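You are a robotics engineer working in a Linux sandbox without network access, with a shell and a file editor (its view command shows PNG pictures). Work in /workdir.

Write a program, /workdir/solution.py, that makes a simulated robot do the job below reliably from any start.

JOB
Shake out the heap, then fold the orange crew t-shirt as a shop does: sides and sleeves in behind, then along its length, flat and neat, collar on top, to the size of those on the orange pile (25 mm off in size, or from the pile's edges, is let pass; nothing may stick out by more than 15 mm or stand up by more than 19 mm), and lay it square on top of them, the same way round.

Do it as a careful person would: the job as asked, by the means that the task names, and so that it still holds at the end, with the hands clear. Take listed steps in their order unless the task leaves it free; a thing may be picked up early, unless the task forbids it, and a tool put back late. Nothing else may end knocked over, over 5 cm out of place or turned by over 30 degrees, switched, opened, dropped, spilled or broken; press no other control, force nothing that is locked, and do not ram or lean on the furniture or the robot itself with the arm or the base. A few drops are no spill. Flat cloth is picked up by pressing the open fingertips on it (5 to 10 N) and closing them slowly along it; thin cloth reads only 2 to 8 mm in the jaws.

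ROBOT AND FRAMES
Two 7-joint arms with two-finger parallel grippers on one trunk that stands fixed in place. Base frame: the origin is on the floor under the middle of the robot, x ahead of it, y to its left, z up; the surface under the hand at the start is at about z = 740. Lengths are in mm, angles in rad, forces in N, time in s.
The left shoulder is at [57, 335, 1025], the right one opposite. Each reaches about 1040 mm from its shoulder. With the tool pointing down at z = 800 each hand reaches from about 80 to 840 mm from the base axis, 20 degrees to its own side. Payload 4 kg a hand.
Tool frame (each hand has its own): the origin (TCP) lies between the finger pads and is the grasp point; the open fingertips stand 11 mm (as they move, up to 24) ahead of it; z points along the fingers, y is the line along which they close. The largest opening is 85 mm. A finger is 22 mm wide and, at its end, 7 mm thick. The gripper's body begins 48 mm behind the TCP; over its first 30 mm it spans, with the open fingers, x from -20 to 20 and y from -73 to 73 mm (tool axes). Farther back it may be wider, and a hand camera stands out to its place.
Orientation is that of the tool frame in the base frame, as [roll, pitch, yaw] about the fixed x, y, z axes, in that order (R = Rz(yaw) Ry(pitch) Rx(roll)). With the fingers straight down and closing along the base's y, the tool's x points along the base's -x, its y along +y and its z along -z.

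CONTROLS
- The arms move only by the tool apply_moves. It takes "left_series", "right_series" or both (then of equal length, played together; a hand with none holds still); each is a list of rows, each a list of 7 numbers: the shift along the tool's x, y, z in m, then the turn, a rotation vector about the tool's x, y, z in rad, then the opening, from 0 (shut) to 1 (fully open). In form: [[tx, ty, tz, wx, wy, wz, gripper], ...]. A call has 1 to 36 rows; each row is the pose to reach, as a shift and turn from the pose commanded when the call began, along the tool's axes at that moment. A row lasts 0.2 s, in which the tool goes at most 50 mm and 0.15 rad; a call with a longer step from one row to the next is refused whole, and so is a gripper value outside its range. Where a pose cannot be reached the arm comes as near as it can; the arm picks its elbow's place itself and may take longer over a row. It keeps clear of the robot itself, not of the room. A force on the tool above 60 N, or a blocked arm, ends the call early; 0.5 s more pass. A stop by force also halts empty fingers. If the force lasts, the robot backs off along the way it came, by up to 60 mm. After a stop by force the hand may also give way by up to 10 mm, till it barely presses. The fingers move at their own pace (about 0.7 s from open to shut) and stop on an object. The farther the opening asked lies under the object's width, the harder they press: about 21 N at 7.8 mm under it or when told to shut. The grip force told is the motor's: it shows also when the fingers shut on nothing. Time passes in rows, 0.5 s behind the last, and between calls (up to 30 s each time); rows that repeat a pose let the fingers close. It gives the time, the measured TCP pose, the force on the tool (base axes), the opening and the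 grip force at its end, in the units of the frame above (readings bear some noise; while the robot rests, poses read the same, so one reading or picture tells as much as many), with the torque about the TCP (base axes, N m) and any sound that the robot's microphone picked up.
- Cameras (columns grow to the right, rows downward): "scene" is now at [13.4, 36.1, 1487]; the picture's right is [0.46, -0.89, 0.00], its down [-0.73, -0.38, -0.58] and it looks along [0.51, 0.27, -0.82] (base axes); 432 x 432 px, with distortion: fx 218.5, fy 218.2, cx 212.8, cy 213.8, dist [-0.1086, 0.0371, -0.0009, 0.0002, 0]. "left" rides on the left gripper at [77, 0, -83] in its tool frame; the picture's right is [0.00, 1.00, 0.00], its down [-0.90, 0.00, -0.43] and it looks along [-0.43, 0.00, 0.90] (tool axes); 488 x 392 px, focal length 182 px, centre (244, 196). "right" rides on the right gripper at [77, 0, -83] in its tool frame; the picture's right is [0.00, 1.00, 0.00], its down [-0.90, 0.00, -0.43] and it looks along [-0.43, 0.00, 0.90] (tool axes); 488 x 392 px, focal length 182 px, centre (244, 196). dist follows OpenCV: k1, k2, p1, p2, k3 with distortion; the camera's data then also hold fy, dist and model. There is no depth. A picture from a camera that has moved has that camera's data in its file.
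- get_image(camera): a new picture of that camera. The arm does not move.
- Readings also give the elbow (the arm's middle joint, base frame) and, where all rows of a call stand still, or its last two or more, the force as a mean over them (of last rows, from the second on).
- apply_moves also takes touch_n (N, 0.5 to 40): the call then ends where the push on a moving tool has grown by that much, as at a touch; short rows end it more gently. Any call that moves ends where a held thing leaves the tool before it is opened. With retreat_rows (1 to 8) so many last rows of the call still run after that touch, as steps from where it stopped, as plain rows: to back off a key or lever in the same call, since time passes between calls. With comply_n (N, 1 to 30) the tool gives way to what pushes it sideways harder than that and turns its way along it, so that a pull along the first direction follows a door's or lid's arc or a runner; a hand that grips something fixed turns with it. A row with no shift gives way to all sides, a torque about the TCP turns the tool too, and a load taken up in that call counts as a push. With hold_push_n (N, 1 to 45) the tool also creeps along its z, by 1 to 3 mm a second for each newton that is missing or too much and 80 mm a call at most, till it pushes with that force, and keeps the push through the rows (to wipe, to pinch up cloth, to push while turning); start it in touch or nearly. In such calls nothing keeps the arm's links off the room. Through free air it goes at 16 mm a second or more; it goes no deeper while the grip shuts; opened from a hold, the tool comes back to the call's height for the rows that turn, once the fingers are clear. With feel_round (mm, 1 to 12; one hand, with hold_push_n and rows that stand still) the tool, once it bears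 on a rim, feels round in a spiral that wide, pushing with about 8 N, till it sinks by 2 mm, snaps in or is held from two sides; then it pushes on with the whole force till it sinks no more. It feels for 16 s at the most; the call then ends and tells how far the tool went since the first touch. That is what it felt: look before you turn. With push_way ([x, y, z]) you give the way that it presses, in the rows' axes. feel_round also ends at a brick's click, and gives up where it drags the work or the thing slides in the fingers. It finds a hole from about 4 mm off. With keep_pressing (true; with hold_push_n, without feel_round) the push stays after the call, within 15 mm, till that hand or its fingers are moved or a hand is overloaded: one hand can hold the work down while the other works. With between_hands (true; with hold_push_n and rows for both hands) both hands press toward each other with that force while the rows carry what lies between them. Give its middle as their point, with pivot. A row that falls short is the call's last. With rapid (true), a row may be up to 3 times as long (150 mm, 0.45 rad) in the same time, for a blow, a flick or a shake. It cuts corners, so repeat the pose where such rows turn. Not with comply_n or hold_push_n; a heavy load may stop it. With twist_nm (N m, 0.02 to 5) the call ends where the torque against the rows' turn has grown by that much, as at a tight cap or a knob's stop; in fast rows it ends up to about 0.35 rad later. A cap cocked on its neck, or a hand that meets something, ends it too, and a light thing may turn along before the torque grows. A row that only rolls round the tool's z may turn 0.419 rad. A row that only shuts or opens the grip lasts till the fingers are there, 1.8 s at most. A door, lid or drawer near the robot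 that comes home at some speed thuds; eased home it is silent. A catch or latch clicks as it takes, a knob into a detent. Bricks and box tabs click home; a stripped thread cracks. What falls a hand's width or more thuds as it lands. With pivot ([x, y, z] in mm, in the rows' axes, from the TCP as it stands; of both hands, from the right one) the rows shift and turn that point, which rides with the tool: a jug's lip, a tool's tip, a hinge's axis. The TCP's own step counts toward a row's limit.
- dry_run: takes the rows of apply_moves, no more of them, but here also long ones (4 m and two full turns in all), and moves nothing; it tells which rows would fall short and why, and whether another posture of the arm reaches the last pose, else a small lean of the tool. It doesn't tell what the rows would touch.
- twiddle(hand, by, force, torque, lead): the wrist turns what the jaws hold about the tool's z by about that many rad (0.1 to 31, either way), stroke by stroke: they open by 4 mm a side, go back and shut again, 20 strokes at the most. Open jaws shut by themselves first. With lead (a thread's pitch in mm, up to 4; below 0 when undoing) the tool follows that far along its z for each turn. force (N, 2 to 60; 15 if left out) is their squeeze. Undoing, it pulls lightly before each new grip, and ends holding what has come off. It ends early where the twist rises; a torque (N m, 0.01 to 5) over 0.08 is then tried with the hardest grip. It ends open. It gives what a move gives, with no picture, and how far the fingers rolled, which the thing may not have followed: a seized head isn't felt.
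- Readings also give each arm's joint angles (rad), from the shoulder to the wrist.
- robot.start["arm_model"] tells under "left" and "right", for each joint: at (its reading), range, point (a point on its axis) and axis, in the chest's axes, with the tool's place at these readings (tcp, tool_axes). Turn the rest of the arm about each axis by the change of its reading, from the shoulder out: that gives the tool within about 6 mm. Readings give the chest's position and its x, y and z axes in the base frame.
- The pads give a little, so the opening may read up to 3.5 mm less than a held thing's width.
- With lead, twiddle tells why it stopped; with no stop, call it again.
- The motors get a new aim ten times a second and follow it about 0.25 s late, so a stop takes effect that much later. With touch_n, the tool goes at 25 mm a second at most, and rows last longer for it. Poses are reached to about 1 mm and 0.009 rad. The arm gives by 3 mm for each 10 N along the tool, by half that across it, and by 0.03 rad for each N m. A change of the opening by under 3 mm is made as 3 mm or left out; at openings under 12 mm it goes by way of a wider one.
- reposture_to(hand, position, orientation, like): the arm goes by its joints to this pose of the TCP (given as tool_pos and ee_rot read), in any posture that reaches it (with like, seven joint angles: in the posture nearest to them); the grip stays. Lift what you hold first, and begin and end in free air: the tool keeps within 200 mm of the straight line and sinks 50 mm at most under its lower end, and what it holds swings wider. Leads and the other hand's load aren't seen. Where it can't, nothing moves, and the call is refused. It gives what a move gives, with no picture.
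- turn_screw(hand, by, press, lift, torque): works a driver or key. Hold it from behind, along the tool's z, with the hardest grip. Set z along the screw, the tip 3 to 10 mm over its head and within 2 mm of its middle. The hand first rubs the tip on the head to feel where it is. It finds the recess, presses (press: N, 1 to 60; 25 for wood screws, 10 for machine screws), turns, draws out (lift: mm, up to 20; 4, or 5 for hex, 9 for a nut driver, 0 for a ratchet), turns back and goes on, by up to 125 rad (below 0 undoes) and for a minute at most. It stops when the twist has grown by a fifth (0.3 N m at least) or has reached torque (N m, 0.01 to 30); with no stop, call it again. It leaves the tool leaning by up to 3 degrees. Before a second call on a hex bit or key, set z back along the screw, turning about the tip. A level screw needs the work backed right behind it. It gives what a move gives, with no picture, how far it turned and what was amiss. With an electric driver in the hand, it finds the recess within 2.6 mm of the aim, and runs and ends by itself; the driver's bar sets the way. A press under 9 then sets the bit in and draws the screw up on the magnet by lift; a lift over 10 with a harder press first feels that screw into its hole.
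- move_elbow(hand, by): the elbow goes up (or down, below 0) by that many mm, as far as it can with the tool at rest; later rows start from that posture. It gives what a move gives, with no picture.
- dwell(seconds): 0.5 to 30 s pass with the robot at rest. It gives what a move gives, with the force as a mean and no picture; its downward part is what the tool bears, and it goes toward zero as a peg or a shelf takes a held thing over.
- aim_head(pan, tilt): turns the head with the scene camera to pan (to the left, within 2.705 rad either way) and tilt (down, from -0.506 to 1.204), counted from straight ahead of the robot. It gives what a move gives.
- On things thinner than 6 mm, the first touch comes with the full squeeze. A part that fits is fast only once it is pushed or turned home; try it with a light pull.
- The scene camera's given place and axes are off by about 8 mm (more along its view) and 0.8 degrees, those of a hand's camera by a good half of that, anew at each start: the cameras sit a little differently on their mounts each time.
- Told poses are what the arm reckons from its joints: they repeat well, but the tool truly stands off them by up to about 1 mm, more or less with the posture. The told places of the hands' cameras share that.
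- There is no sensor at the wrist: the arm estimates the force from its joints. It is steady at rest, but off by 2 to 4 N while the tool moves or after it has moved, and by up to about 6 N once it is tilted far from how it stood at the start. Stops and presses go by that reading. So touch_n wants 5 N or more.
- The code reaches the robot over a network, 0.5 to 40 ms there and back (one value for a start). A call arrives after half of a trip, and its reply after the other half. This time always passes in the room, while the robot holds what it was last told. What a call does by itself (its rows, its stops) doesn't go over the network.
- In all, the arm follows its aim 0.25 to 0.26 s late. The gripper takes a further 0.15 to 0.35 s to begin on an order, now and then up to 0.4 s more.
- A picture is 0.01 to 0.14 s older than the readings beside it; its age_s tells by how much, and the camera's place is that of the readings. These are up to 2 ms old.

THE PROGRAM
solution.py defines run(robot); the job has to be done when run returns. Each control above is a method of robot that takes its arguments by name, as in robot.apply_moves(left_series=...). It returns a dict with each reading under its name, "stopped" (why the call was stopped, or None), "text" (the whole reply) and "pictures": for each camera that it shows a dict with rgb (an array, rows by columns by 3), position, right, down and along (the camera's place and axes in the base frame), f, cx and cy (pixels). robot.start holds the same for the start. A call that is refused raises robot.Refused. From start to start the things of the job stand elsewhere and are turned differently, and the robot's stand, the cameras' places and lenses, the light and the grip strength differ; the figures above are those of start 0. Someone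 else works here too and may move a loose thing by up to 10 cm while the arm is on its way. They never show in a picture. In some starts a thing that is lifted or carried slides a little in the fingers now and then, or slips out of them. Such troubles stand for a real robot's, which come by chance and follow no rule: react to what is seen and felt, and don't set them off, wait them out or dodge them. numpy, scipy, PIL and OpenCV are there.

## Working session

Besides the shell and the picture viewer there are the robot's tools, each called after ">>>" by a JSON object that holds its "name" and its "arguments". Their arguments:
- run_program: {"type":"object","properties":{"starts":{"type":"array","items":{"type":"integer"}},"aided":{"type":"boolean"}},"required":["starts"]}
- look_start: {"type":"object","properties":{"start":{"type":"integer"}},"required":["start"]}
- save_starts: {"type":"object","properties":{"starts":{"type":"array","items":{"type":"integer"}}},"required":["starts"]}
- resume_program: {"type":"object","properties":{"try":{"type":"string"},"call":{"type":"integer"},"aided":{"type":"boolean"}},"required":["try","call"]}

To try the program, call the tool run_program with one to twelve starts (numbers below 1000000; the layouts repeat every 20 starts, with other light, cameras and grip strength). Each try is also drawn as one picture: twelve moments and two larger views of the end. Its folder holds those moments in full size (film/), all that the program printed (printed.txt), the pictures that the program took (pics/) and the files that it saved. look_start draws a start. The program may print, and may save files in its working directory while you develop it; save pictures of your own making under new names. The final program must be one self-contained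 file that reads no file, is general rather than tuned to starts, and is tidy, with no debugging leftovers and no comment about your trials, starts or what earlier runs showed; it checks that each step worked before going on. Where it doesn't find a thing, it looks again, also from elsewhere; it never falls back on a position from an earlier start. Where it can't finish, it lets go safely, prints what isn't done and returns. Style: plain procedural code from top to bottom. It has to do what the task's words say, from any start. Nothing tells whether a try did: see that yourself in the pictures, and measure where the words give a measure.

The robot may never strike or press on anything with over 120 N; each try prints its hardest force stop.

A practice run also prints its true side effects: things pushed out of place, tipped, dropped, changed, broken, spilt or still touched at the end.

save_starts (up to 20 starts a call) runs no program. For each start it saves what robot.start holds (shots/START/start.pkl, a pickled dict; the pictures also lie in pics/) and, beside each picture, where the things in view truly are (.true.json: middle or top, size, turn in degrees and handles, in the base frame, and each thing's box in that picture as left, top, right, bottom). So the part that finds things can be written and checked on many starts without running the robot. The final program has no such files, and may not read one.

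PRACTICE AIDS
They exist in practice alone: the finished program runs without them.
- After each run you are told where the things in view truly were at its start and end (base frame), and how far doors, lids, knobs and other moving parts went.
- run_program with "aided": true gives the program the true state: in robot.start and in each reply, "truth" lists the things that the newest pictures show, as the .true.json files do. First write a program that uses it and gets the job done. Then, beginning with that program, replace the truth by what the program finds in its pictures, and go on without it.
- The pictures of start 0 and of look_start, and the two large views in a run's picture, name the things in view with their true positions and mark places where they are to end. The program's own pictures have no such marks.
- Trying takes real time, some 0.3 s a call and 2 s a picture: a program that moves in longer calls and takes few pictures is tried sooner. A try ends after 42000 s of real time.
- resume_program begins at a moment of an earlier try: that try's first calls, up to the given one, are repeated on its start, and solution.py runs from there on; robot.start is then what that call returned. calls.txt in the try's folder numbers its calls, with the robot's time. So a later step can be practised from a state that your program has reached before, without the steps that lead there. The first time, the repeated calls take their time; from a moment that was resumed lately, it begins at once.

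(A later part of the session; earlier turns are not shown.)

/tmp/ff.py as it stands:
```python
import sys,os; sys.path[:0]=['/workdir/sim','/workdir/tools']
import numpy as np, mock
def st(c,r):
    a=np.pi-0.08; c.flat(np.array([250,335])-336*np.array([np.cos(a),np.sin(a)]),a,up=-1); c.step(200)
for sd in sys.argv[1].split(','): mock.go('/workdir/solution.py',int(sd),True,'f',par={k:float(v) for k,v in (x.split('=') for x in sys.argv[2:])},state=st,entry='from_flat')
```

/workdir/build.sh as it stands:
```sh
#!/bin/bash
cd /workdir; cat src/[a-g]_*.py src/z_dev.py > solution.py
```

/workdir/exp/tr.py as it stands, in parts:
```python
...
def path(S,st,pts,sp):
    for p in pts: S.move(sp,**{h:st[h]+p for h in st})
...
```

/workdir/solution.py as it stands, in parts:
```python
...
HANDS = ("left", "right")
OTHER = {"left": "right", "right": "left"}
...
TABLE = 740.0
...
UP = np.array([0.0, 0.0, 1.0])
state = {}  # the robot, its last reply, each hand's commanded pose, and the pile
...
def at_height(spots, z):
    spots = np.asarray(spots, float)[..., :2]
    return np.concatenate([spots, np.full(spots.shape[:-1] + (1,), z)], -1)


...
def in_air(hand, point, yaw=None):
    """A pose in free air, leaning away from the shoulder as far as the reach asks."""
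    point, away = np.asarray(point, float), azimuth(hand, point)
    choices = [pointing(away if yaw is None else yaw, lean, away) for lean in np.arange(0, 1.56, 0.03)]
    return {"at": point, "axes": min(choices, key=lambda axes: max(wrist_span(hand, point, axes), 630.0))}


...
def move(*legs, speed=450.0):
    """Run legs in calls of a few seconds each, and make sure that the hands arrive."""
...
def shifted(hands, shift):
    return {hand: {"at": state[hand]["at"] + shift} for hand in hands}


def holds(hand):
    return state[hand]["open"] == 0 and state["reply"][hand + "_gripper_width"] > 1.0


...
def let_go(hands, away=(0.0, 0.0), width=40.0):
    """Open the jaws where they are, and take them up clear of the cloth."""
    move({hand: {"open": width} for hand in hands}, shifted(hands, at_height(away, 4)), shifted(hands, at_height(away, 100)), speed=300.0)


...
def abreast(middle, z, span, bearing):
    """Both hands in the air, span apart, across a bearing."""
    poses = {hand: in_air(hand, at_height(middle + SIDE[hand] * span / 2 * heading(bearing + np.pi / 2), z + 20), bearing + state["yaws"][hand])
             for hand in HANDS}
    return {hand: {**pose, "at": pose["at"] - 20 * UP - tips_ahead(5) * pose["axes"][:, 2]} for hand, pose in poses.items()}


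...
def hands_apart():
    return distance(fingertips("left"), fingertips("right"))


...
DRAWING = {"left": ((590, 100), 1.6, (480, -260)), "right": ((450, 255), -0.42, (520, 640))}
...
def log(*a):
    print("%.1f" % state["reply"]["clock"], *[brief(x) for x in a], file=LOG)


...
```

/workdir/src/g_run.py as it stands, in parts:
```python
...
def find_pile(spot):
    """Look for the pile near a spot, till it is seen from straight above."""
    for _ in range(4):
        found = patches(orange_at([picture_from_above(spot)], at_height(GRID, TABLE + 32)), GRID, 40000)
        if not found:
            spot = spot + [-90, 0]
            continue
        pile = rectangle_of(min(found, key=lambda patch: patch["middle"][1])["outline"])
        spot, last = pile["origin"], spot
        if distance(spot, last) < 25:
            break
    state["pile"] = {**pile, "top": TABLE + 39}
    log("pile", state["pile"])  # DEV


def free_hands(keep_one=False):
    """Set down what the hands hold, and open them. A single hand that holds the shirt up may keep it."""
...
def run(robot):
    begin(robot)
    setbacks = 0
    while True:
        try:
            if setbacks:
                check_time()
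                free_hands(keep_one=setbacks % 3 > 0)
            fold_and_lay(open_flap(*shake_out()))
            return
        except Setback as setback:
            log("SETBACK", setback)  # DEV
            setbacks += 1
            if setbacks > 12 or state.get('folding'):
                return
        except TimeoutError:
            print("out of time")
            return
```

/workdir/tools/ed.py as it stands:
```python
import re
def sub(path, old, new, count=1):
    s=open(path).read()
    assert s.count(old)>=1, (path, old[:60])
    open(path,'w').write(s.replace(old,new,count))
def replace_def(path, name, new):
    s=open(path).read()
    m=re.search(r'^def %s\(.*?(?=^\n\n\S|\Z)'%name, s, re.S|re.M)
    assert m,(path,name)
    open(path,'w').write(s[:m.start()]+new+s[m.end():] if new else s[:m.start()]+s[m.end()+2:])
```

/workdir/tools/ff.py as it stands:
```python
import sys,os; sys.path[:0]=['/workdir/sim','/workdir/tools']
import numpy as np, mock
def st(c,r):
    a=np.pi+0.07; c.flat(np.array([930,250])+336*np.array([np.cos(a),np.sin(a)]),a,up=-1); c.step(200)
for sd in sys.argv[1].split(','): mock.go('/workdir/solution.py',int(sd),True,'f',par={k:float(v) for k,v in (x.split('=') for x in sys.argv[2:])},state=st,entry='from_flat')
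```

View /workdir/view/e1.png

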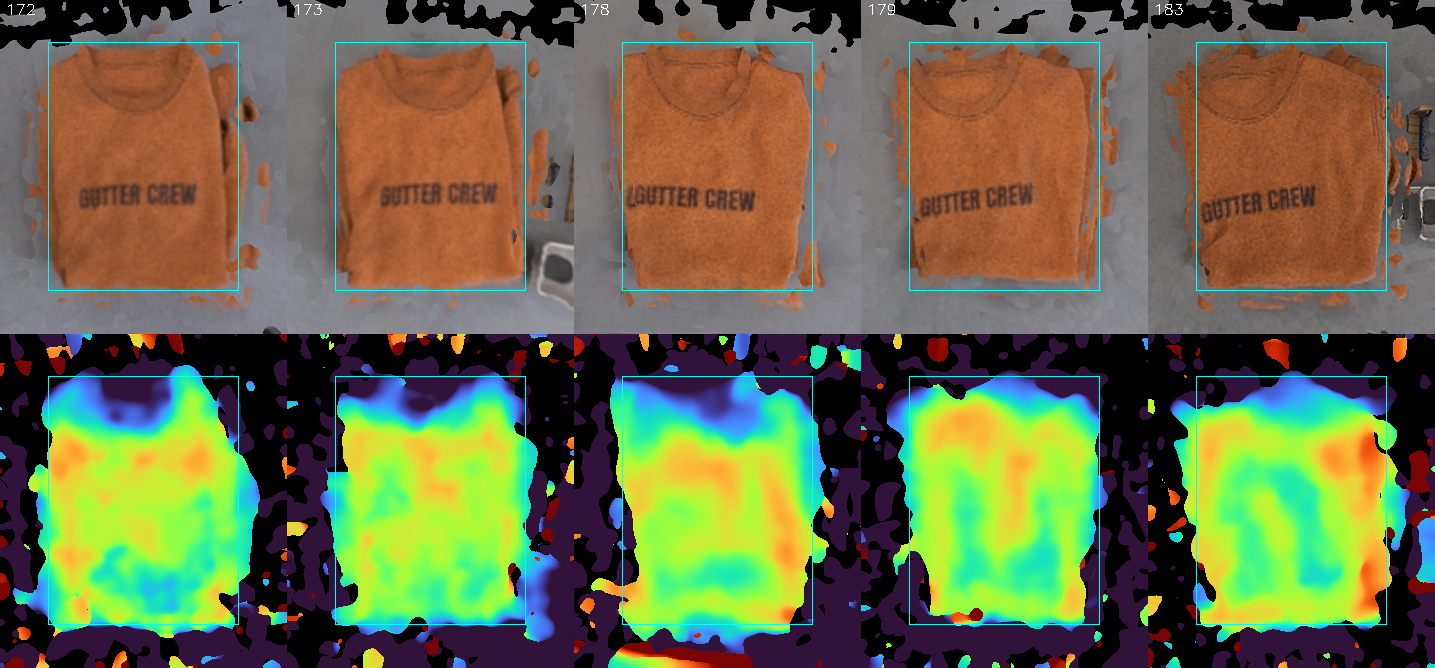

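```bash
cd /workdir && python3 - <<'E'
import sys; sys.path[:0]=['tools']
from ed import *
sub('src/g_run.py','GRID, 70000)','GRID, 40000)')
E
./build.sh; mkdir -p /tmp/w1 && cd /tmp/w1 && python3 - <<'E'
import sys,re,glob; sys.path[:0]=['/workdir']
import numpy as np, solution as S
nan=np.nan
for d in sorted(glob.glob('/workdir/runs/015_start1[78][237]'))+['/workdir/runs/014_start171']:
    for l in open(d+'/log.txt'):
        if ' short ' in l:
            g=np.array(eval(l[l.rindex('['):]),float); g=np.repeat(g,3)[1:-1]
            b=S.bow_of(g); print(d[-3:],l.split(' short ')[1][:38], '->', np.round(np.polyval(b,[-.85,.7])),round(b[0]))
E
cd /workdir; (VAR=1 timeout 550 python3 tools/ff.py 2 > /tmp/ff2.txt 2>&1 &) ; TL=40 timeout 500 python3 sim/mock.py solution.py 1 2>&1 | tail -8; sleep 20; tail -5 /tmp/ff2.txt
```

```text
172 {left=1.08 right=9} -23 [-1.15,2.33,7. -> [3. 3.] -21
172 {left=0.37 right=0.75} -21 [-1.74,1.56 -> [ 2. -4.] -19
172 {left=2.26 right=3.40} 7.46 [-1.47,2.2 -> [4. 4.] 7
172 {left=28 right=19} 0.00 [28,29,27,26,2 -> [29. 20.] 1
172 {left=4.79 right=4.56} 0.00 [7.67,6.11 -> [6. 4.] 4
173 {left=0.78 right=12} -8 [0.02,1.24,4.2 -> [ 2. 14.] -7
173 {left=-0.37 right=1.84} -9 [-2.21,0.60 -> [0. 3.] -9
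173 {left=-11 right=-3.15} 4.53 [-14,-10,- -> [-10.  -3.] 4
173 {left=-3.78 right=0.77} 5.70 [-5.37,-3 -> [-2.  1.] 5
173 {left=18 right=18} 0.00 [18,18,18,17,1 -> [18. 18.] 0
173 {left=2.32 right=2.45} 0.00 [2.21,3.17 -> [2. 3.] 1
177 {left=5.83 right=20} -10 [2.63,6.58,12 -> [ 8. 24.] -8
177 {left=1.79 right=11} -5.20 [0.30,3.46, -> [ 2. 13.] -4
177 {left=-1.23 right=-0.29} -7.13 [-3.52, -> [-1.  3.] -7
177 {left=9 right=13} 6.53 [7.00,9,8,9,13, -> [ 9. 13.] 7
177 {left=2.74 right=2.65} 6.92 [0.81,3.02 -> [3. 3.] 7
182 {left=1.75 right=21} -12 [-0.83,3.41,7 -> [ 4. 25.] -12
182 {left=1.06 right=10} -9 [-4.22,2.82,6. -> [ 3. 12.] -8
182 {left=-2.85 right=2.58} -4.79 [-5.63,- -> [-2.  3.] -5
182 {left=-22 right=-1.68} -0.17 [-22,-20, -> [-20.  -1.] -1
182 {left=-4.61 right=2.66} 3.93 [-5.49,-4 -> [-4.  3.] 4
182 {left=29 right=21} 0.00 [35,36,30,22,1 -> [34. 21.] 11
182 {left=7.09 right=3.35} 0.00 [5.28,8,8. -> [8. 3.] 0
183 {left=-11 right=-63} -16 [-12,-9,-4.99 -> [-9.  6.] -15
183 {left=-1.97 right=28} -19 [-2.56,1.34, -> [ 1. 32.] -19
183 {left=0.72 right=7.39} -14 [-0.24,3.21 -> [ 2. 18.] -13
183 {left=10 right=10} 5.69 [2.56,10,10,9, -> [10. 10.] 6
183 {left=5.02 right=3.59} 4.44 [-2.42,5.7 -> [7. 4.] 5
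183 {left=25 right=7.00} 0.00 [26,27,26,23 -> [27.  9.] -1
183 {left=12 right=0.82} 0.00 [16,14,10,7. -> [14.  2.] 2
183 {left=4.29 right=-2.58} 0.00 [5.74,5.0 -> [ 6. -3.] 1
171 {left=[1.89,0.08] right=[13,-0.09]} [- -> [-0.  5.] 30
171 {left=[1.95,0.04] right=[1.91,-0.03]}  -> [ 1. -1.] 15
171 {left=[-8,0.01] right=[-1.40,0.05]} [- -> [-7. -1.] 7
```

```bash
cd /workdir; cat /tmp/ff2.txt; pgrep -fa "mock|ff.py"; tail -5 local/m_1/log.txt | cut -c1-200; grep -vE "   \. |  pic " local/f_2/log.txt | cut -c1-200 | tail -40
```

```text
70.6 FIT {score=656 origin=[930,222] angle=1.04 ink=0.00 face=None area=97 neck=0.00 sh=[0.00,0.00] sl=[0.02,0.00] side=[0.57,0.00] hem=[0.07,0.00]}
70.6 side {right=[19,129] left=[-18,-39]} [-54,-80,-103,-115,-127,-128,-121,-118,-124,-129,-117,-110,-95,-84,-84] -122
70.6 SETBACK the shirt does not lie with one side folded and the other out
72.1   . let_go<free_hands 4 | l [308,380,1391] F[0, 0, 0] w40.0 lag2 q[-0.0, -0.2, 0.2, 0.9, -0.1, 2.0, 0.2] | r [372,36,1291] F[0, 0, 0] w40.0 lag2 q[1.1, 0.2, 0.2, 1.0, 0.0, 1.6, -0.2]  t111
73.6   . clear_hands<run 5 | l [479,659,1151] F[0, 0, 0] w85.0 lag1 q[-0.4, 0.4, 0.5, 1.1, -0.2, 1.5, 0.2] | r [420,-339,1200] F[0, 0, 0] w85.0 lag1 q[0.5, 0.1, 0.7, 1.2, -0.1, 1.8, 0.1]  t111
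6.0 pile {origin=[647,-304] angle=0.26 size=[352,273] top=779}
7.5 head [0.48,-0.07,-0.79,-0.23,1.07,-1.31] 216 0.88
7.5 pinch {left=[930,29] right=[438,-113]} 40 0
12.2 sleeve -330 520 [-330,497]
12.2 follow [-0.29,-1.55,0.07] 35 36 141
14.7 follow [0.02,-0.78,0.49] 41 44 141
14.7 short {left=5.37 right=-6.51} 1.11 [6.24,4.52,3.79,nan,nan,nan,nan,nan,nan,nan,nan,-9,-9,-9,-9]
18.8 FIT {score=0 origin=[937,260] angle=1.66 ink=0 face=None area=260 neck=0.77 sh=[0.32,0.92] sl=[0.00,0.72] side=[0.00,0.98] hem=[0.00,0.97]}
18.8 side {right=[338,492] left=[223,17]} [-23,-21,-16,-17,-15,-12,-10,-7.74,-4.22,-0.50,-2.22,0.71,4.44,5.18,9] -1.79
18.8 pinch {left=[900,481] right=[417,553]} 38 0
23.2 follow [-1.78,6.60,0.55] 73 85 135
25.7 follow [-0.25,5.66,1.54] 66 84 135
25.7 short {left=8 right=13} 4.81 [9,8,9,7.46,7.03,8,6.79,7.23,7.71,10,11,12,14,15,16]
27.4 follow [-0.33,4.97,1.70] 64 79 135
27.4 short {left=0.30 right=2.09} 4.89 [-0.33,1.09,0.75,1.26,-1.13,-0.52,-0.84,-1.43,0.15,0.26,2.46,3.23,5.06,5.54,6.35]
31.5 strip [[-147,-144,-143,-141,-135,-129,-125],[109,115,119,119,125,129,131]] -10 667
31.5 hem 6.09 [-144,110] 323
31.5 pinch {left=[918,344] right=[929,149]} 76 0
36.0 follow [2.47,4.89,0.61] 75 95 95
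38.5 follow [-1.57,1.06,-0.02] 36 51 95
38.5 short {left=3.72 right=-8} 0.00 [7.93,2.27,-1.03,-1.68,-1.79,-1.71,-3.48,-5.36,-7.17,nan]
43.3 pile {origin=[648,-304] angle=0.26 size=[353,273] top=779}
44.8 strip [[-135,-136,-138,-135,-134,-125,-120],[136,144,141,137,138,142,146]] 321 669
44.8 packet [-139,133] {left=321 right=329} 344
44.8 pinch {left=[590,298] right=[595,168]} 64 0
51.7 pinch {left=[583,294] right=[588,171]} 64 1
57.3 pinch {left=[576,290]} 64 2
66.0 over pile
75.4 heights [769,782,829,846]
75.4 bumps [[-75,-112,63],[-129,-88,63],[-97,89,60],[-112,12,55],[-33,-110,52],[-138,56,52]]
87.2 heights [769,771,819,840]
87.2 bumps [[96,68,69],[-21,23,63],[-84,-39,63],[-103,-76,58],[-139,13,54],[-165,63,49]]
98.6 heights [769,784,833,846]
98.6 bumps [[-54,38,62],[-89,14,56],[-0.00,18,53],[-113,-43,52],[-165,52,50],[-135,86,49]]
99.5 END 62 [20,-2.36,34,76]
```

```bash
cd /workdir && python3 - <<'E'
import sys; sys.path[:0]=['tools']
from ed import *
replace_def('src/g_run.py','free_hands','''def free_hands(keep_right=False):
    """Set down what the hands hold, and take them up open; the right hand may keep its hold."""
    hands = ["left"] if keep_right and holds("right") else HANDS
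    aloft = [hand for hand in HANDS if holds(hand) and state[hand]["at"][2] > TABLE + 120]
    try:
        if hands == HANDS and len(aloft) == 2:
            span = min(hands_apart(), 500)
            move(abreast(np.array([450.0, 330.0]), 1100, span, 0.0), abreast(np.array([700.0, 330.0]), TABLE + 110, span, 0.0))
        elif hands == HANDS and aloft:
            hand, other = aloft[0], OTHER[aloft[0]]
            move(shifted([other], 60 * UP), {other: in_air(other, at_height(DRAWING[hand][2], 1080)), hand: in_air(hand, [480, 280, 1300])},
                 {hand: in_air(hand, [620, 280, TABLE + 130])})
    except Setback as setback:
        print("Letting go where the hands are, as", setback)
    hands = [hand for hand in hands if holds(hand) or state[hand]["at"][2] < TABLE + 150]
    if hands:
        let_go(hands)
''')
sub('src/g_run.py','keep_one=setbacks','keep_right=setbacks')
E
./build.sh; mkdir -p old/b016; cp src/* old/b016/ 2>/dev/null; TL=40 timeout 500 python3 sim/mock.py solution.py 1 2>&1 | tail -8; cat local/m_1/printed.txt 2>/dev/null; tail -3 local/m_1/log.txt | cut -c1-200
```

```text
  [mock] pin right w 3.0 [[311, 414, 1], [325, 435, 1], [338, 457, 1], [352, 478, 1], [365, 500, 0], [346, 515, 0], [288, 436, 1], [300, 457, 1], [324, 499, 1], [352, 478, -1]]
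  [mock] pin left w 3.0 [[-255, 24, 0], [-240, 21, 1], [-216, 21, 1], [-228, 42, 1], [-204, 42, 1], [-216, 62, 1], [-228, 83, 1], [-228, 42, -1]]
  [mock] pin left w 1.5 [[-204, 457, 1], [-204, 457, -1]]
  [mock] pin left w 1.8 [[134, 0, 1], [-192, 436, 1], [-204, 457, 1], [-192, 436, -1], [-204, 457, -1]]
Once more, as the shirt does not lie with one side folded and the other out
Beginning anew, as the shirt does not lie with one side folded and the other out
Not done: the shirt is not folded and laid on the pile, as the shirt would not lie flat in the time.
END t=71 active=60 real=127 maxF=19 {'arms': (62, 66.4), 'mast': (49, 34.6), 'table': (64, 10.2), 'wall': (130, 54.8), 'self': (178, 0.2)}
69.2 side {right=[-146,484] left=[-16,-45]} [-48,-65,-88,-98,-109,-109,-100,-89,-96,-100,-88,-77,-63,-47,-47] -95
69.2 SETBACK the shirt does not lie with one side folded and the other out
70.5   . clear_hands<run 4 | l [479,659,1150] F[0, 0, 0] w85.0 lag1 q[-0.4, 0.4, 0.5, 1.1, -0.2, 1.4, 0.2] | r [420,-339,1200] F[0, 0, 0] w85.0 lag1 q[0.5, 0.1, 0.7, 1.2, -0.1, 1.8, 0.1]  t126
```

>>> {"name": "run_program", "arguments": {"starts": [184,185,186,187,188,189,190,191,195,196,197,198]}}

```text
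start 184: the program ran to its end; ended at 159 s after 98 calls; force stops 0; side effects: none; picture: runs/016_start184/film.png
truly, at the start (base frame, mm): orange crew t-shirt middle [447.0, 253.0, 784.0], its own corners (two of the hem, then the upper outer ends) [[353.0, 245.0, 743.0], [457.0, 271.0, 742.0], [366.0, 128.0, 752.0], [378.0, 312.0, 741.0]], the middle of its top edge [556.0, 221.0, 744.0], 12% lying open; folded crew t-shirt middle [578.0, -208.0, 769.0], turned -86.0 degrees
truly, at the end (base frame, mm): orange crew t-shirt middle [560.0, -213.0, 792.0], its own corners (two of the hem, then the upper outer ends) [[710.0, -132.0, 785.0], [688.0, -337.0, 786.0], [635.0, -174.0, 798.0], [626.0, -248.0, 788.0]], the middle of its top edge [747.0, -208.0, 783.0], 29% lying open; folded crew t-shirt middle [578.0, -208.0, 769.0], turned -86.0 degrees; folded crew t-shirt middle [594.0, -199.0, 749.0], turned -89.0 degrees
The shirt lies folded on the pile, at most 31 mm beyond its edges and 14 mm uneven.
Not done: it does not lie as square and flat as asked.

start 185: the program ran to its end; ended at 185 s after 108 calls; force stops 0; side effects: none; picture: runs/016_start185/film.png
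truly, at the start (base frame, mm): orange crew t-shirt middle [463.0, 207.0, 784.0], its own corners (two of the hem, then the upper outer ends) [[557.0, 215.0, 743.0], [453.0, 189.0, 742.0], [544.0, 333.0, 752.0], [532.0, 148.0, 741.0]], the middle of its top edge [354.0, 239.0, 744.0], 12% lying open
truly, at the end (base frame, mm): orange crew t-shirt middle [599.0, -198.0, 791.0], its own corners (two of the hem, then the upper outer ends) [[748.0, -94.0, 791.0], [718.0, -334.0, 784.0], [670.0, -156.0, 797.0], [687.0, -246.0, 787.0]], the middle of its top edge [789.0, -206.0, 781.0], 30% lying open; folded crew t-shirt middle [616.0, -204.0, 769.0], turned -93.0 degrees; folded crew t-shirt middle [633.0, -205.0, 749.0], turned -96.0 degrees
The shirt lies folded on the pile, at most 19 mm beyond its edges and 33 mm uneven.
Not done: it does not lie as square and flat as asked.

start 186: the program ran to its end; ended at 124 s after 79 calls; force stops 0; side effects: none; picture: runs/016_start186/film.png
truly, at the start (base frame, mm): orange crew t-shirt middle [463.0, 207.0, 784.0], its own corners (two of the hem, then the upper outer ends) [[557.0, 215.0, 743.0], [453.0, 189.0, 742.0], [544.0, 333.0, 752.0], [532.0, 148.0, 741.0]], the middle of its top edge [354.0, 239.0, 744.0], 12% lying open; folded crew t-shirt middle [514.0, -189.0, 769.0], turned -105.0 degrees; folded crew t-shirt middle [529.0, -183.0, 749.0], turned -107.0 degrees
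truly, at the end (base frame, mm): orange crew t-shirt middle [461.0, 242.0, 756.0], its own corners (two of the hem, then the upper outer ends) [[438.0, 284.0, 755.0], [420.0, 171.0, 791.0], [386.0, 266.0, 770.0], [404.0, 194.0, 774.0]], the middle of its top edge [268.0, 238.0, 742.0], 26% lying open
Once more, as a move was stopped: stopped in row 3 (left hand): the held thing left the tool; the commanded pose is now the measured one
Beginning anew, as a fold did not give the size that it should
Not done: the shirt is not folded and laid on the pile, as the shirt would not lie flat in the time.

start 187: the program ran to its end; ended at 199 s after 116 calls; force stops 0; side effects: none; picture: runs/016_start187/film.png
truly, at the start (base frame, mm): orange crew t-shirt middle [463.0, 207.0, 784.0], its own corners (two of the hem, then the upper outer ends) [[557.0, 215.0, 743.0], [453.0, 189.0, 742.0], [544.0, 333.0, 752.0], [532.0, 148.0, 741.0]], the middle of its top edge [354.0, 239.0, 744.0], 12% lying open
truly, at the end (base frame, mm): orange crew t-shirt middle [557.0, -291.0, 791.0], its own corners (two of the hem, then the upper outer ends) [[690.0, -181.0, 781.0], [695.0, -389.0, 786.0], [627.0, -297.0, 784.0], [626.0, -244.0, 786.0]], the middle of its top edge [738.0, -291.0, 782.0], 28% lying open; folded crew t-shirt middle [574.0, -299.0, 769.0], turned -86.0 degrees; folded crew t-shirt middle [589.0, -291.0, 749.0], turned -89.0 degrees
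The shirt lies folded on the pile, at most 20 mm beyond its edges and 12 mm uneven.

start 188: the program ran to its end; ended at 166 s after 98 calls; force stops 0; side effects: none; picture: runs/016_start188/film.png
truly, at the start (base frame, mm): orange crew t-shirt middle [446.0, 253.0, 784.0], its own corners (two of the hem, then the upper outer ends) [[353.0, 245.0, 743.0], [457.0, 271.0, 742.0], [366.0, 128.0, 752.0], [378.0, 312.0, 741.0]], the middle of its top edge [556.0, 221.0, 744.0], 12% lying open
truly, at the end (base frame, mm): orange crew t-shirt middle [666.0, -202.0, 793.0], its own corners (two of the hem, then the upper outer ends) [[819.0, -124.0, 784.0], [812.0, -270.0, 788.0], [736.0, -149.0, 792.0], [741.0, -247.0, 785.0]], the middle of its top edge [848.0, -167.0, 781.0], 28% lying open; folded crew t-shirt middle [684.0, -198.0, 769.0], turned -79.0 degrees; folded crew t-shirt middle [698.0, -184.0, 749.0], turned -82.0 degrees
The shirt lies folded on the pile, at most 13 mm beyond its edges and 9 mm uneven.

start 189: the program ran to its end; ended at 184 s after 106 calls; force stops 0; side effects: none; picture: runs/016_start189/film.png
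truly, at the start (base frame, mm): orange crew t-shirt middle [463.0, 207.0, 784.0], its own corners (two of the hem, then the upper outer ends) [[557.0, 215.0, 743.0], [453.0, 189.0, 742.0], [544.0, 333.0, 752.0], [532.0, 148.0, 741.0]], the middle of its top edge [354.0, 239.0, 744.0], 12% lying open
truly, at the end (base frame, mm): orange crew t-shirt middle [584.0, -315.0, 792.0], its own corners (two of the hem, then the upper outer ends) [[686.0, -228.0, 790.0], [674.0, -439.0, 791.0], [675.0, -279.0, 800.0], [641.0, -322.0, 789.0]], the middle of its top edge [776.0, -309.0, 784.0], 30% lying open; folded crew t-shirt middle [619.0, -314.0, 769.0], turned -88.0 degrees; folded crew t-shirt middle [635.0, -308.0, 749.0], turned -90.0 degrees; downspout adapter middle [540.0, -535.0, 761.0], turned -90.0 degrees
The shirt lies folded on the pile, at most 38 mm beyond its edges and 13 mm uneven.
Not done: it does not lie as square and flat as asked.

start 190: the program ran to its end; ended at 154 s after 95 calls; force stops 0; side effects: none; picture: runs/016_start190/film.png
truly, at the start (base frame, mm): orange crew t-shirt middle [463.0, 208.0, 784.0], its own corners (two of the hem, then the upper outer ends) [[557.0, 215.0, 743.0], [453.0, 189.0, 742.0], [544.0, 333.0, 752.0], [532.0, 148.0, 741.0]], the middle of its top edge [354.0, 239.0, 744.0], 12% lying open; folded crew t-shirt middle [545.0, -185.0, 769.0], turned -103.0 degrees; folded crew t-shirt middle [560.0, -180.0, 749.0], turned -106.0 degrees
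truly, at the end (base frame, mm): orange crew t-shirt middle [514.0, -173.0, 792.0], its own corners (two of the hem, then the upper outer ends) [[656.0, -131.0, 783.0], [593.0, -320.0, 786.0], [606.0, -162.0, 798.0], [591.0, -213.0, 785.0]], the middle of its top edge [702.0, -202.0, 781.0], 30% lying open; folded crew t-shirt middle [545.0, -185.0, 769.0], turned -103.0 degrees; folded crew t-shirt middle [560.0, -180.0, 749.0], turned -106.0 degrees
The shirt lies folded on the pile, at most 28 mm beyond its edges and 13 mm uneven.
Not done: it does not lie as square and flat as asked.

start 191: the program ran to its end; ended at 172 s after 103 calls; force stops 0; side effects: none; picture: runs/016_start191/film.png
truly, at the start (base frame, mm): orange crew t-shirt middle [463.0, 207.0, 784.0], its own corners (two of the hem, then the upper outer ends) [[557.0, 215.0, 743.0], [453.0, 189.0, 742.0], [544.0, 333.0, 752.0], [532.0, 148.0, 741.0]], the middle of its top edge [354.0, 239.0, 744.0], 12% lying open
truly, at the end (base frame, mm): orange crew t-shirt middle [604.0, -311.0, 793.0], its own corners (two of the hem, then the upper outer ends) [[753.0, -259.0, 785.0], [737.0, -407.0, 783.0], [642.0, -312.0, 792.0], [691.0, -325.0, 784.0]], the middle of its top edge [789.0, -310.0, 781.0], 27% lying open; folded crew t-shirt middle [624.0, -319.0, 769.0], turned -92.0 degrees; folded crew t-shirt middle [641.0, -317.0, 749.0], turned -94.0 degrees; downspout adapter middle [540.0, -535.0, 761.0], turned -90.0 degrees
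The shirt lies folded on the pile, at most 21 mm beyond its edges and 10 mm uneven.

start 195: the program ran to its end; ended at 175 s after 110 calls; force stops 0; side effects: none; picture: runs/016_start195/film.png
truly, at the start (base frame, mm): orange crew t-shirt middle [447.0, 253.0, 784.0], its own corners (two of the hem, then the upper outer ends) [[353.0, 245.0, 743.0], [457.0, 271.0, 742.0], [366.0, 128.0, 752.0], [378.0, 312.0, 741.0]], the middle of its top edge [556.0, 221.0, 744.0], 12% lying open; folded crew t-shirt middle [530.0, -202.0, 769.0], turned -91.0 degrees; folded crew t-shirt middle [547.0, -200.0, 749.0], turned -94.0 degrees
truly, at the end (base frame, mm): orange crew t-shirt middle [515.0, -206.0, 791.0], its own corners (two of the hem, then the upper outer ends) [[669.0, -145.0, 793.0], [657.0, -291.0, 783.0], [583.0, -148.0, 800.0], [580.0, -252.0, 784.0]], the middle of its top edge [689.0, -219.0, 781.0], 27% lying open; folded crew t-shirt middle [530.0, -202.0, 769.0], turned -91.0 degrees; folded crew t-shirt middle [546.0, -200.0, 749.0], turned -94.0 degrees
The shirt lies folded on the pile, at most 14 mm beyond its edges and 11 mm uneven.

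start 196: the program ran to its end; ended at 169 s after 107 calls; force stops 0; side effects: none; picture: runs/016_start196/film.png
truly, at the start (base frame, mm): orange crew t-shirt middle [446.0, 253.0, 784.0], its own corners (two of the hem, then the upper outer ends) [[353.0, 245.0, 743.0], [457.0, 271.0, 742.0], [366.0, 128.0, 752.0], [378.0, 312.0, 741.0]], the middle of its top edge [556.0, 221.0, 744.0], 12% lying open; folded crew t-shirt middle [555.0, -248.0, 769.0], turned -102.0 degrees; folded crew t-shirt middle [570.0, -244.0, 749.0], turned -105.0 degrees
truly, at the end (base frame, mm): orange crew t-shirt middle [533.0, -233.0, 794.0], its own corners (two of the hem, then the upper outer ends) [[659.0, -197.0, 784.0], [622.0, -368.0, 783.0], [629.0, -217.0, 790.0], [583.0, -250.0, 787.0]], the middle of its top edge [730.0, -255.0, 781.0], 30% lying open; folded crew t-shirt middle [555.0, -248.0, 769.0], turned -102.0 degrees; folded crew t-shirt middle [570.0, -244.0, 749.0], turned -105.0 degrees
The shirt lies folded on the pile, at most 25 mm beyond its edges and 14 mm uneven.

start 197: the program ran to its end; ended at 200 s after 118 calls; force stops 0; side effects: none; picture: runs/016_start197/film.png
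truly, at the start (base frame, mm): orange crew t-shirt middle [446.0, 253.0, 784.0], its own corners (two of the hem, then the upper outer ends) [[353.0, 245.0, 743.0], [457.0, 271.0, 742.0], [366.0, 128.0, 752.0], [378.0, 312.0, 741.0]], the middle of its top edge [556.0, 221.0, 744.0], 12% lying open
truly, at the end (base frame, mm): orange crew t-shirt middle [557.0, -251.0, 794.0], its own corners (two of the hem, then the upper outer ends) [[695.0, -152.0, 795.0], [576.0, -367.0, 781.0], [651.0, -211.0, 798.0], [647.0, -256.0, 784.0]], the middle of its top edge [746.0, -192.0, 781.0], 27% lying open; folded crew t-shirt middle [576.0, -252.0, 769.0], turned -78.0 degrees; folded crew t-shirt middle [589.0, -239.0, 749.0], turned -80.0 degrees
The shirt lies folded on the pile, at most 25 mm beyond its edges and 21 mm uneven.
Not done: it does not lie as square and flat as asked.

start 198: the program ran to its end; ended at 189 s after 119 calls; force stops 0; side effects: none; picture: runs/016_start198/film.png
truly, at the start (base frame, mm): orange crew t-shirt middle [447.0, 253.0, 784.0], its own corners (two of the hem, then the upper outer ends) [[353.0, 245.0, 743.0], [457.0, 271.0, 742.0], [366.0, 128.0, 752.0], [378.0, 312.0, 741.0]], the middle of its top edge [556.0, 221.0, 744.0], 12% lying open; folded crew t-shirt middle [549.0, -217.0, 769.0], turned -83.0 degrees
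truly, at the end (base frame, mm): orange crew t-shirt middle [513.0, -217.0, 795.0], its own corners (two of the hem, then the upper outer ends) [[676.0, -159.0, 781.0], [528.0, -343.0, 815.0], [612.0, -160.0, 803.0], [609.0, -236.0, 788.0]], the middle of its top edge [713.0, -180.0, 781.0], 27% lying open; folded crew t-shirt middle [548.0, -217.0, 769.0], turned -83.0 degrees; folded crew t-shirt middle [563.0, -205.0, 749.0], turned -86.0 degrees
The shirt lies folded on the pile, at most 19 mm beyond its edges and 27 mm uneven.
Not done: it does not lie as square and flat as asked.
```

```bash
cd /workdir; N=6 python3 tools/overlay.py o1 runs/016_start{185,187,189,190,191,184,188,195,196,197,198}; for d in runs/016_*; do echo "== $d"; grep -E " (crease|sleeve|short|side|hem|packet|strip|SETBACK|END|REFUSED) " $d/log.txt | cut -c1-190; done
```

```text
== runs/016_start184
54.2 crease [-0.93,243] 14 [-248,571]
65.0 sleeve -248 571 [-248,559]
67.8 short {left=-11 right=-6.01} -5.22 [-14,-11,-9,-7.91,-7.06,-6.95,-6.46,-4.78,nan,nan,nan,nan,nan,nan,-8]
73.7 side {right=[344,498] left=[232,20]} [2.91,2.46,-0.32,-1.94,-1.49,0.31,2.11,3.91,2.54,2.01,1.48,-1.11,1.78,8,20] 1.15
84.5 short {left=5.05 right=12} 4.78 [4.05,1.62,5.23,8.00,9,9,7.53,5.32,5.96,6.73,8,12,14,18,19]
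86.3 short {left=1.89 right=0.82} 5.94 [2.94,-0.34,-0.14,3.28,2.14,-0.14,-1.60,-2.53,-2.47,-3.99,-1.72,1.05,2.63,5.58,4.70]
92.8 strip [[-116,-125,-126,-124,-127,-126,-109],[125,128,128,130,127,133,136]] -10 676
92.8 hem -2.22 [-118,123] 331
105.9 short {left=-7.69 right=-16} 0.00 [-10,-6.91,-7.73,-10,-12,-14,-14,-15,-15,-16]
109.8 short {left=5.20 right=4.06} 0.00 [4.80,4.96,4.69,5.54,5.41,2.89,2.74,3.20,4.08,4.49]
118.1 strip [[-149,-154,-157,-158,-157,-153,-135],[115,114,116,119,119,122,123]] 324 669
118.1 packet [-129,134] {left=325 right=325} 344
156.3 END 14 [14,31,15,1.72]
== runs/016_start185
59.0 crease [-0.91,237] 13 [-298,563]
74.5 sleeve -298 563 [-298,497]
77.9 short {left=-2.36 right=11} -7.10 [-5.26,-2.08,-0.50,1.56,nan,nan,nan,nan,nan,nan,nan,11,13,12,2.98]
79.7 short {left=-1.88 right=2.65} -4.85 [-2.51,-1.47,-1.64,-0.84,nan,nan,nan,nan,nan,nan,nan,1.98,4.67,4.21,-7.18]
85.9 side {right=[346,517] left=[221,8]} [-0.91,-0.59,-0.88,0.30,0.32,2.71,5.41,5.12,6.41,4.69,3.59,0.96,-0.45,-2.16,1.79] 0.29
98.2 short {left=3.37 right=1.96} 8 [-0.46,2.51,3.45,4.59,2.28,-0.19,-3.36,-4.89,-3.72,-2.60,0.02,2.08,3.52,5.35,5.04]
103.7 strip [[-121,-125,-126,-126,-128,-132,-125],[116,120,123,120,124,128,131]] -20 679
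103.7 hem -5.45 [-119,116] 336
117.1 short {left=1.20 right=-0.67} 0.00 [-0.18,1.50,1.94,-0.33,-3.42,-4.05,-3.06,-2.84,-1.23,nan]
125.5 strip [[-130,-134,-135,-139,-141,-140,-130],[130,131,129,127,128,128,128]] 339 676
125.5 packet [-127,133] {left=339 right=341} 336
182.3 END 33 [6.04,18,18,19]
== runs/016_start186
55.5 crease [-1.18,333] 41 [-300,557]
77.0 sleeve -300 557 [-300,497]
80.3 short {left=-8 right=4.78} -5.10 [-10,-8,-6.52,-6.82,nan,nan,nan,nan,nan,nan,nan,5.26,6.37,6.70,0.53]
86.4 side {right=[347,507] left=[236,58]} [30,25,26,24,22,23,21,21,18,15,14,11,4.07,3.53,3.15] 3.93
96.8 short {left=3.95 right=-3.78} 5.82 [nan,-0.67,1.70,3.23,3.87,1.83,-1.91,-4.56,-7.42,-8,-5.99,-3.58,-2.10,-0.60,-1.94]
102.3 strip [[-86,-99,-106,-112,-119,-129,-126],[112,123,129,131,127,133,135]] -16 677
102.3 hem -6.00 [-89,110] 327
114.6 short {left=11 right=17} 0.00 [12,11,10,10,13,14,15,15,nan,nan]
116.1 SETBACK a move was stopped: stopped in row 3 (left hand): the held thing left the tool; the commanded pose is now the measured one
120.2 strip [[-127,-128,-128,-128,-132,-132,-126],[128,133,130,130,132,132,132]] 305 683
120.2 SETBACK a fold did not give the size that it should
== runs/016_start187
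58.4 crease [-0.89,230] 11 [-271,550]
71.8 sleeve -271 550 [-271,497]
74.7 short {left=14 right=6.46} 5.93 [13,15,14,13,7.49,1.52,nan,nan,nan,nan,nan,nan,6.12,11,6.36]
76.6 short {left=2.85 right=0.38} 2.47 [1.97,3.43,3.61,2.32,0.46,-1.73,nan,nan,nan,nan,nan,nan,1.03,4.32,-0.82]
82.6 side {right=[339,508] left=[224,13]} [21,23,24,25,25,27,32,35,36,33,26,19,19,18,16] 18
92.3 short {left=-13 right=-4.06} 0.40 [-15,-12,-13,-12,-9,-6.99,-7.10,-7.88,-9,-8,-7.47,-4.62,-1.70,-0.92,-2.32]
95.5 short {left=-1.52 right=0.84} 6.08 [-3.57,-1.93,-0.96,-1.39,-2.00,-2.89,-4.61,-4.91,-2.84,-2.34,-2.43,-0.80,2.70,4.18,5.45]
103.7 strip [[-87,-97,-106,-113,-136,-150,-158],[138,138,134,125,114,109,104]] -9 684
103.7 hem 4.69 [-67,156] 339
114.9 short {left=-16 right=-16} 0.00 [-16,-16,-16,-15,-16,-17,-17,-16,-16,-15]
118.5 short {left=13 right=13} 0.00 [14,13,11,10,9,10,11,12,12,13]
120.7 short {left=8 right=5.55} 0.00 [11,10,6.33,2.73,1.31,3.98,5.39,6.23,6.19,5.60]
123.6 short {left=1.16 right=2.81} 0.00 [3.15,2.30,-0.68,-2.98,-4.22,-1.43,0.23,1.22,1.81,4.28]
134.5 strip [[-105,-109,-117,-121,-124,-123,-116],[141,141,140,144,145,148,147]] 334 683
134.5 packet [-118,127] {left=337 right=337} 346
195.0 END 12 [9,-0.64,12,20]
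== runs/016_start188
58.1 crease [-0.93,251] 22 [-261,572]
67.9 sleeve -261 572 [-261,521]
71.0 short {left=-2.67 right=-0.33} -18 [-5.44,-4.50,-0.67,3.45,5.70,7.97,nan,nan,nan,nan,nan,nan,3.99,-3.81,-15]
72.8 short {left=-9 right=-9} -7.94 [-13,-10,-6.66,-6.48,-5.38,-4.97,-4.88,-4.02,nan,nan,nan,nan,nan,nan,-13]
79.5 side {right=[345,503] left=[236,20]} [7.63,3.10,0.81,0.75,1.44,1.75,2.06,3.11,0.09,-1.02,-2.14,-0.65,2.70,10,15] -0.65
90.5 short {left=3.57 right=9} 2.69 [1.59,3.25,3.27,3.91,6.04,7.65,6.43,5.06,5.60,4.75,5.50,7.81,10,13,15]
92.5 short {left=1.86 right=3.49} 4.15 [0.82,0.73,0.92,2.08,3.89,3.89,1.02,-1.33,-0.33,0.14,0.60,2.35,4.97,7.25,9]
99.6 strip [[-112,-119,-122,-124,-128,-125,-107],[115,118,123,122,121,126,132]] -6.60 673
99.6 hem 3.37 [-111,117] 339
112.3 short {left=3.97 right=-0.27} 0.00 [3.81,3.65,3.64,4.66,4.45,3.85,3.22,2.10,1.09,-1.11]
120.0 strip [[-125,-129,-131,-133,-135,-136,-137],[125,127,127,128,127,128,126]] 340 667
120.0 packet [-122,128] {left=341 right=343} 325
162.1 END 9 [9,9,13,0.43]
== runs/016_start189
56.4 crease [-1.00,278] 31 [-287,555]
68.1 sleeve -287 555 [-287,497]
71.6 short {left=-4.59 right=-4.60} -1.23 [-9,-3.27,-3.43,-4.20,-5.48,nan,nan,nan,nan,nan,nan,-6.48,-3.60,-2.42,-10]
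78.4 side {right=[347,506] left=[227,20]} [6.15,3.76,4.85,8,9,10,14,17,14,16,13,9,8,7.85,13] 9
90.9 short {left=-5.67 right=10} -5.00 [-13,-6.67,-4.53,0.27,4.62,6.62,5.81,4.82,4.62,4.55,6.94,7.69,12,11,11]
92.9 short {left=-1.95 right=1.24} 1.43 [nan,-4.62,-2.03,0.53,2.21,1.85,0.09,-2.17,-5.15,-1.97,-1.07,0.68,2.30,3.69,3.94]
98.7 strip [[-120,-118,-119,-116,-119,-125,-119],[123,129,135,135,134,139,143]] -4.86 668
98.7 hem 5.59 [-128,115] 323
109.9 short {left=-4.58 right=1.68} 0.00 [-2.85,-4.47,-6.36,-7.68,-6.93,-5.75,-4.51,-2.40,nan,nan]
118.2 strip [[-128,-129,-132,-136,-136,-137,-131],[143,148,160,162,158,149,131]] 325 677
118.2 packet [-138,132] {left=330 right=326} 349
180.1 END 13 [23,38,5.79,10]
== runs/016_start190
55.9 crease [-0.93,257] 26 [-293,552]
66.2 sleeve -293 552 [-293,497]
68.8 short {left=-6.10 right=2.33} -4.02 [-10,-5.66,-3.84,-3.92,-2.76,nan,nan,nan,nan,nan,nan,1.40,3.34,4.40,-1.35]
74.2 side {right=[333,490] left=[226,7.66]} [-3.83,-2.57,-1.10,0.80,1.84,6.31,7.56,12,12,9,7.15,4.42,3.38,0.43,3.47] 2.89
86.4 short {left=2.75 right=1.72} 2.48 [2.76,1.39,1.24,2.32,4.59,3.76,2.79,0.50,-1.65,-1.51,-0.35,1.75,2.86,3.22,5.28]
91.9 strip [[-117,-119,-121,-119,-129,-134,-127],[121,126,126,122,115,119,114]] -8 681
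91.9 hem 3.37 [-110,126] 335
104.6 short {left=1.16 right=3.26} 0.00 [0.75,1.44,1.06,0.13,-1.03,-1.23,-0.93,0.68,4.69,nan]
112.3 strip [[-128,-133,-137,-142,-146,-143,-127],[131,132,131,131,131,129,129]] 334 683
112.3 packet [-125,135] {left=337 right=335} 347
150.2 END 13 [28,27,5.96,18]
== runs/016_start191
58.9 crease [-0.97,253] 15 [-291,542]
68.4 sleeve -291 542 [-291,497]
71.1 short {left=-0.64 right=1.01} -3.08 [-2.09,0.39,0.48,-0.25,-1.44,nan,nan,nan,nan,nan,nan,-0.26,2.74,2.49,-9]
77.0 side {right=[346,509] left=[227,18]} [-0.65,-2.48,0.90,1.88,6.04,10,11,13,16,12,12,9,9,4.94,11] 9
87.9 short {left=-8 right=-1.02} 0.26 [-14,-8,-9,-7.03,-3.68,-1.55,-2.50,-4.82,-6.19,-4.72,-4.12,-1.80,-0.57,1.07,2.86]
93.9 strip [[-117,-122,-123,-125,-130,-141,-131],[112,117,118,115,108,112,116]] -5.08 686
93.9 hem 7.21 [-105,121] 345
104.7 short {left=10 right=7.29} 0.00 [12,10,7.89,7.07,6.62,5.68,5.82,6.28,6.82,8]
107.0 short {left=2.43 right=3.92} 0.00 [3.35,2.38,1.83,2.12,1.77,1.41,0.95,2.12,3.48,4.93]
115.6 strip [[-111,-114,-117,-120,-123,-129,-127],[142,142,142,144,145,144,139]] 340 680
115.6 packet [-123,130] {left=344 right=341} 337
168.0 END 10 [10,-2.07,15,21]
== runs/016_start195
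51.1 crease [-0.97,261] 22 [-252,580]
64.6 sleeve -252 580 [-252,568]
67.3 short {left=-6.03 right=3.13} -5.54 [-10,-5.65,-4.21,-2.78,-1.21,0.26,1.39,2.80,nan,nan,nan,nan,nan,nan,2.31]
73.6 side {right=[347,502] left=[240,20]} [15,13,8,8,6.83,6.02,6.52,6.60,5.52,5.43,4.91,3.15,2.63,5.51,14] 4.19
83.6 short {left=14 right=7.09} 12 [12,14,13,12,10,6.01,3.66,3.09,3.66,3.39,4.07,6.16,9,12,17]
86.6 short {left=10 right=5.36} -4.63 [7.30,11,10,10,12,11,11,10,6.95,4.95,4.99,5.68,3.46,1.35,2.03]
88.5 short {left=1.36 right=0.88} -5.76 [1.27,1.32,0.20,3.24,3.56,3.16,4.23,4.11,3.44,2.25,1.42,1.52,-0.70,-3.22,-2.52]
94.1 strip [[-105,-114,-118,-121,-122,-127,-113],[112,124,132,134,132,133,128]] -10 679
94.1 hem 1.74 [-110,107] 338
106.7 short {left=-0.89 right=-0.69} 0.00 [-2.18,-0.60,-0.82,-1.59,-2.98,-2.51,-3.81,-3.61,-0.94,1.35]
114.8 strip [[-130,-131,-138,-139,-143,-144,-142],[133,132,131,128,126,123,120]] 335 665
114.8 packet [-125,139] {left=339 right=338} 327
171.1 END 11 [4.12,14,5.89,0.87]
== runs/016_start196
56.3 crease [-0.93,239] 10 [-236,582]
72.8 sleeve -236 582 [-236,570]
76.7 short {left=-6.60 right=-4.14} -8 [-9,-6.24,-5.31,-4.18,-2.61,-1.60,0.41,1.08,2.98,nan,nan,nan,nan,nan,-7.08]
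83.2 side {right=[345,505] left=[228,24]} [12,11,9,5.98,3.69,3.68,2.98,3.32,0.97,-0.82,0.03,1.92,0.84,9,14] 0.04
94.5 short {left=1.37 right=1.39} 19 [-44,11,-0.20,-11,-12,-10,-9,-7.95,-6.40,-4.75,-2.11,1.79,5.60,8,10]
97.6 short {left=20 right=9} -8 [20,20,18,19,21,24,20,16,13,10,9,7.40,3.96,2.23,-1.70]
99.6 short {left=4.59 right=-2.05} -0.29 [-1.34,3.61,6.02,5.25,5.54,3.34,0.66,-0.74,-1.84,-2.98,-3.05,-1.39,-1.04,-3.26,-3.22]
106.3 strip [[-108,-119,-125,-131,-137,-144,-121],[124,132,135,133,126,126,125]] -12 670
106.3 hem -1.38 [-101,128] 323
117.5 short {left=-3.82 right=-22} 0.00 [-0.57,-3.85,-9,-13,-17,-19,-20,-21,-22,-22]
120.6 short {left=11 right=-0.86} 0.00 [13,11,6.52,2.58,0.33,-2.56,-2.66,-1.25,-1.18,nan]
122.4 short {left=2.51 right=-1.59} 0.00 [5.42,3.15,-1.30,-4.51,-5.22,-5.82,-6.24,-3.69,-3.15,nan]
130.2 strip [[-135,-145,-150,-159,-159,-136,-110],[130,129,132,134,136,135,136]] 320 674
130.2 packet [-126,138] {left=326 right=322} 351
166.5 END 14 [22,10,21,25]
== runs/016_start197
58.1 crease [-0.91,237] 12 [-246,578]
67.7 sleeve -246 578 [-246,566]
70.5 short {left=5.21 right=6.56} -1.40 [2.50,6.58,6.53,5.26,5.30,5.89,6.79,7.49,nan,nan,nan,nan,nan,nan,7.20]
76.4 side {right=[347,509] left=[228,17]} [1.34,-2.87,-4.57,-3.74,-4.55,-4.91,-4.53,-3.70,-3.53,-4.43,-5.03,-5.63,0.15,-2.53,3.69] -4.40
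86.6 short {left=5.23 right=7.19} 8 [3.17,4.89,4.75,5.01,3.92,2.37,2.25,2.32,1.46,1.36,2.79,5.44,9,12,13]
92.3 strip [[-119,-127,-132,-136,-139,-141,-134],[118,122,123,128,127,132,133]] -14 673
92.3 hem -1.50 [-115,122] 327
104.5 short {left=-16 right=-31} 0.00 [-13,-16,-19,-22,-22,-24,-27,-30,-31,-31]
107.7 short {left=-10 right=-18} 0.00 [-11,-9,-10,-11,-11,-12,-13,-15,nan,nan]
111.0 short {left=-11 right=-17} 0.00 [-12,-10,-10,-11,-11,-12,-13,-15,nan,nan]
114.2 short {left=-12 right=-16} 0.00 [-13,-12,-11,-11,-11,-12,-13,nan,nan,nan]
122.5 strip [[-138,-140,-137,-137,-133,-133,-123],[127,127,146,138,140,143,142]] 331 667
122.5 packet [-140,125] {left=333 right=335} 333
195.5 END 21 [-4.64,4.36,25,21]
== runs/016_start198
58.3 crease [-0.92,235] 8.00 [-232,577]
81.7 sleeve -232 577 [-232,565]
84.3 short {left=7.04 right=15} -8 [6.71,7.05,9,9,11,14,17,19,20,nan,nan,nan,nan,nan,13]
86.1 short {left=-7.83 right=1.39} 3.11 [-6.95,-7.09,-7.75,-9,-8,-7.35,-6.94,-6.91,-1.33,nan,nan,nan,nan,nan,nan]
92.4 side {right=[347,509] left=[229,17]} [19,15,14,14,12,12,12,13,12,11,9,12,9,10,10] 9
101.8 short {left=-4.22 right=-7.44} 10 [-5.53,-5.18,-6.04,-5.10,-5.76,-7.35,-10,-12,-14,-13,-12,-9,-6.03,-2.18,-0.30]
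107.4 strip [[-97,-108,-117,-124,-138,-147,-138],[120,119,119,114,110,110,116]] -13 680
107.4 hem -4.90 [-81,135] 338
120.2 short {left=-24 right=-27} 0.00 [-26,-24,-24,-24,-25,-26,-27,-28,-27,-27]
123.3 short {left=-17 right=-15} 0.00 [-21,-17,-15,-16,-16,-15,-16,-16,-16,-14]
126.6 short {left=-1.43 right=-14} 0.00 [-5.62,-0.51,-1.61,-3.44,-5.35,-6.48,-9,-12,-12,nan]
129.7 short {left=-7.14 right=-5.48} 0.00 [-10,-6.11,-6.23,-6.45,-4.48,-3.14,-3.30,-5.05,-5.25,nan]
137.9 strip [[-137,-134,-134,-132,-117,-112,-109],[122,121,135,128,129,130,133]] 342 677
137.9 packet [-138,121] {left=342 right=344} 333
185.8 END 27 [12,19,11,19]
```

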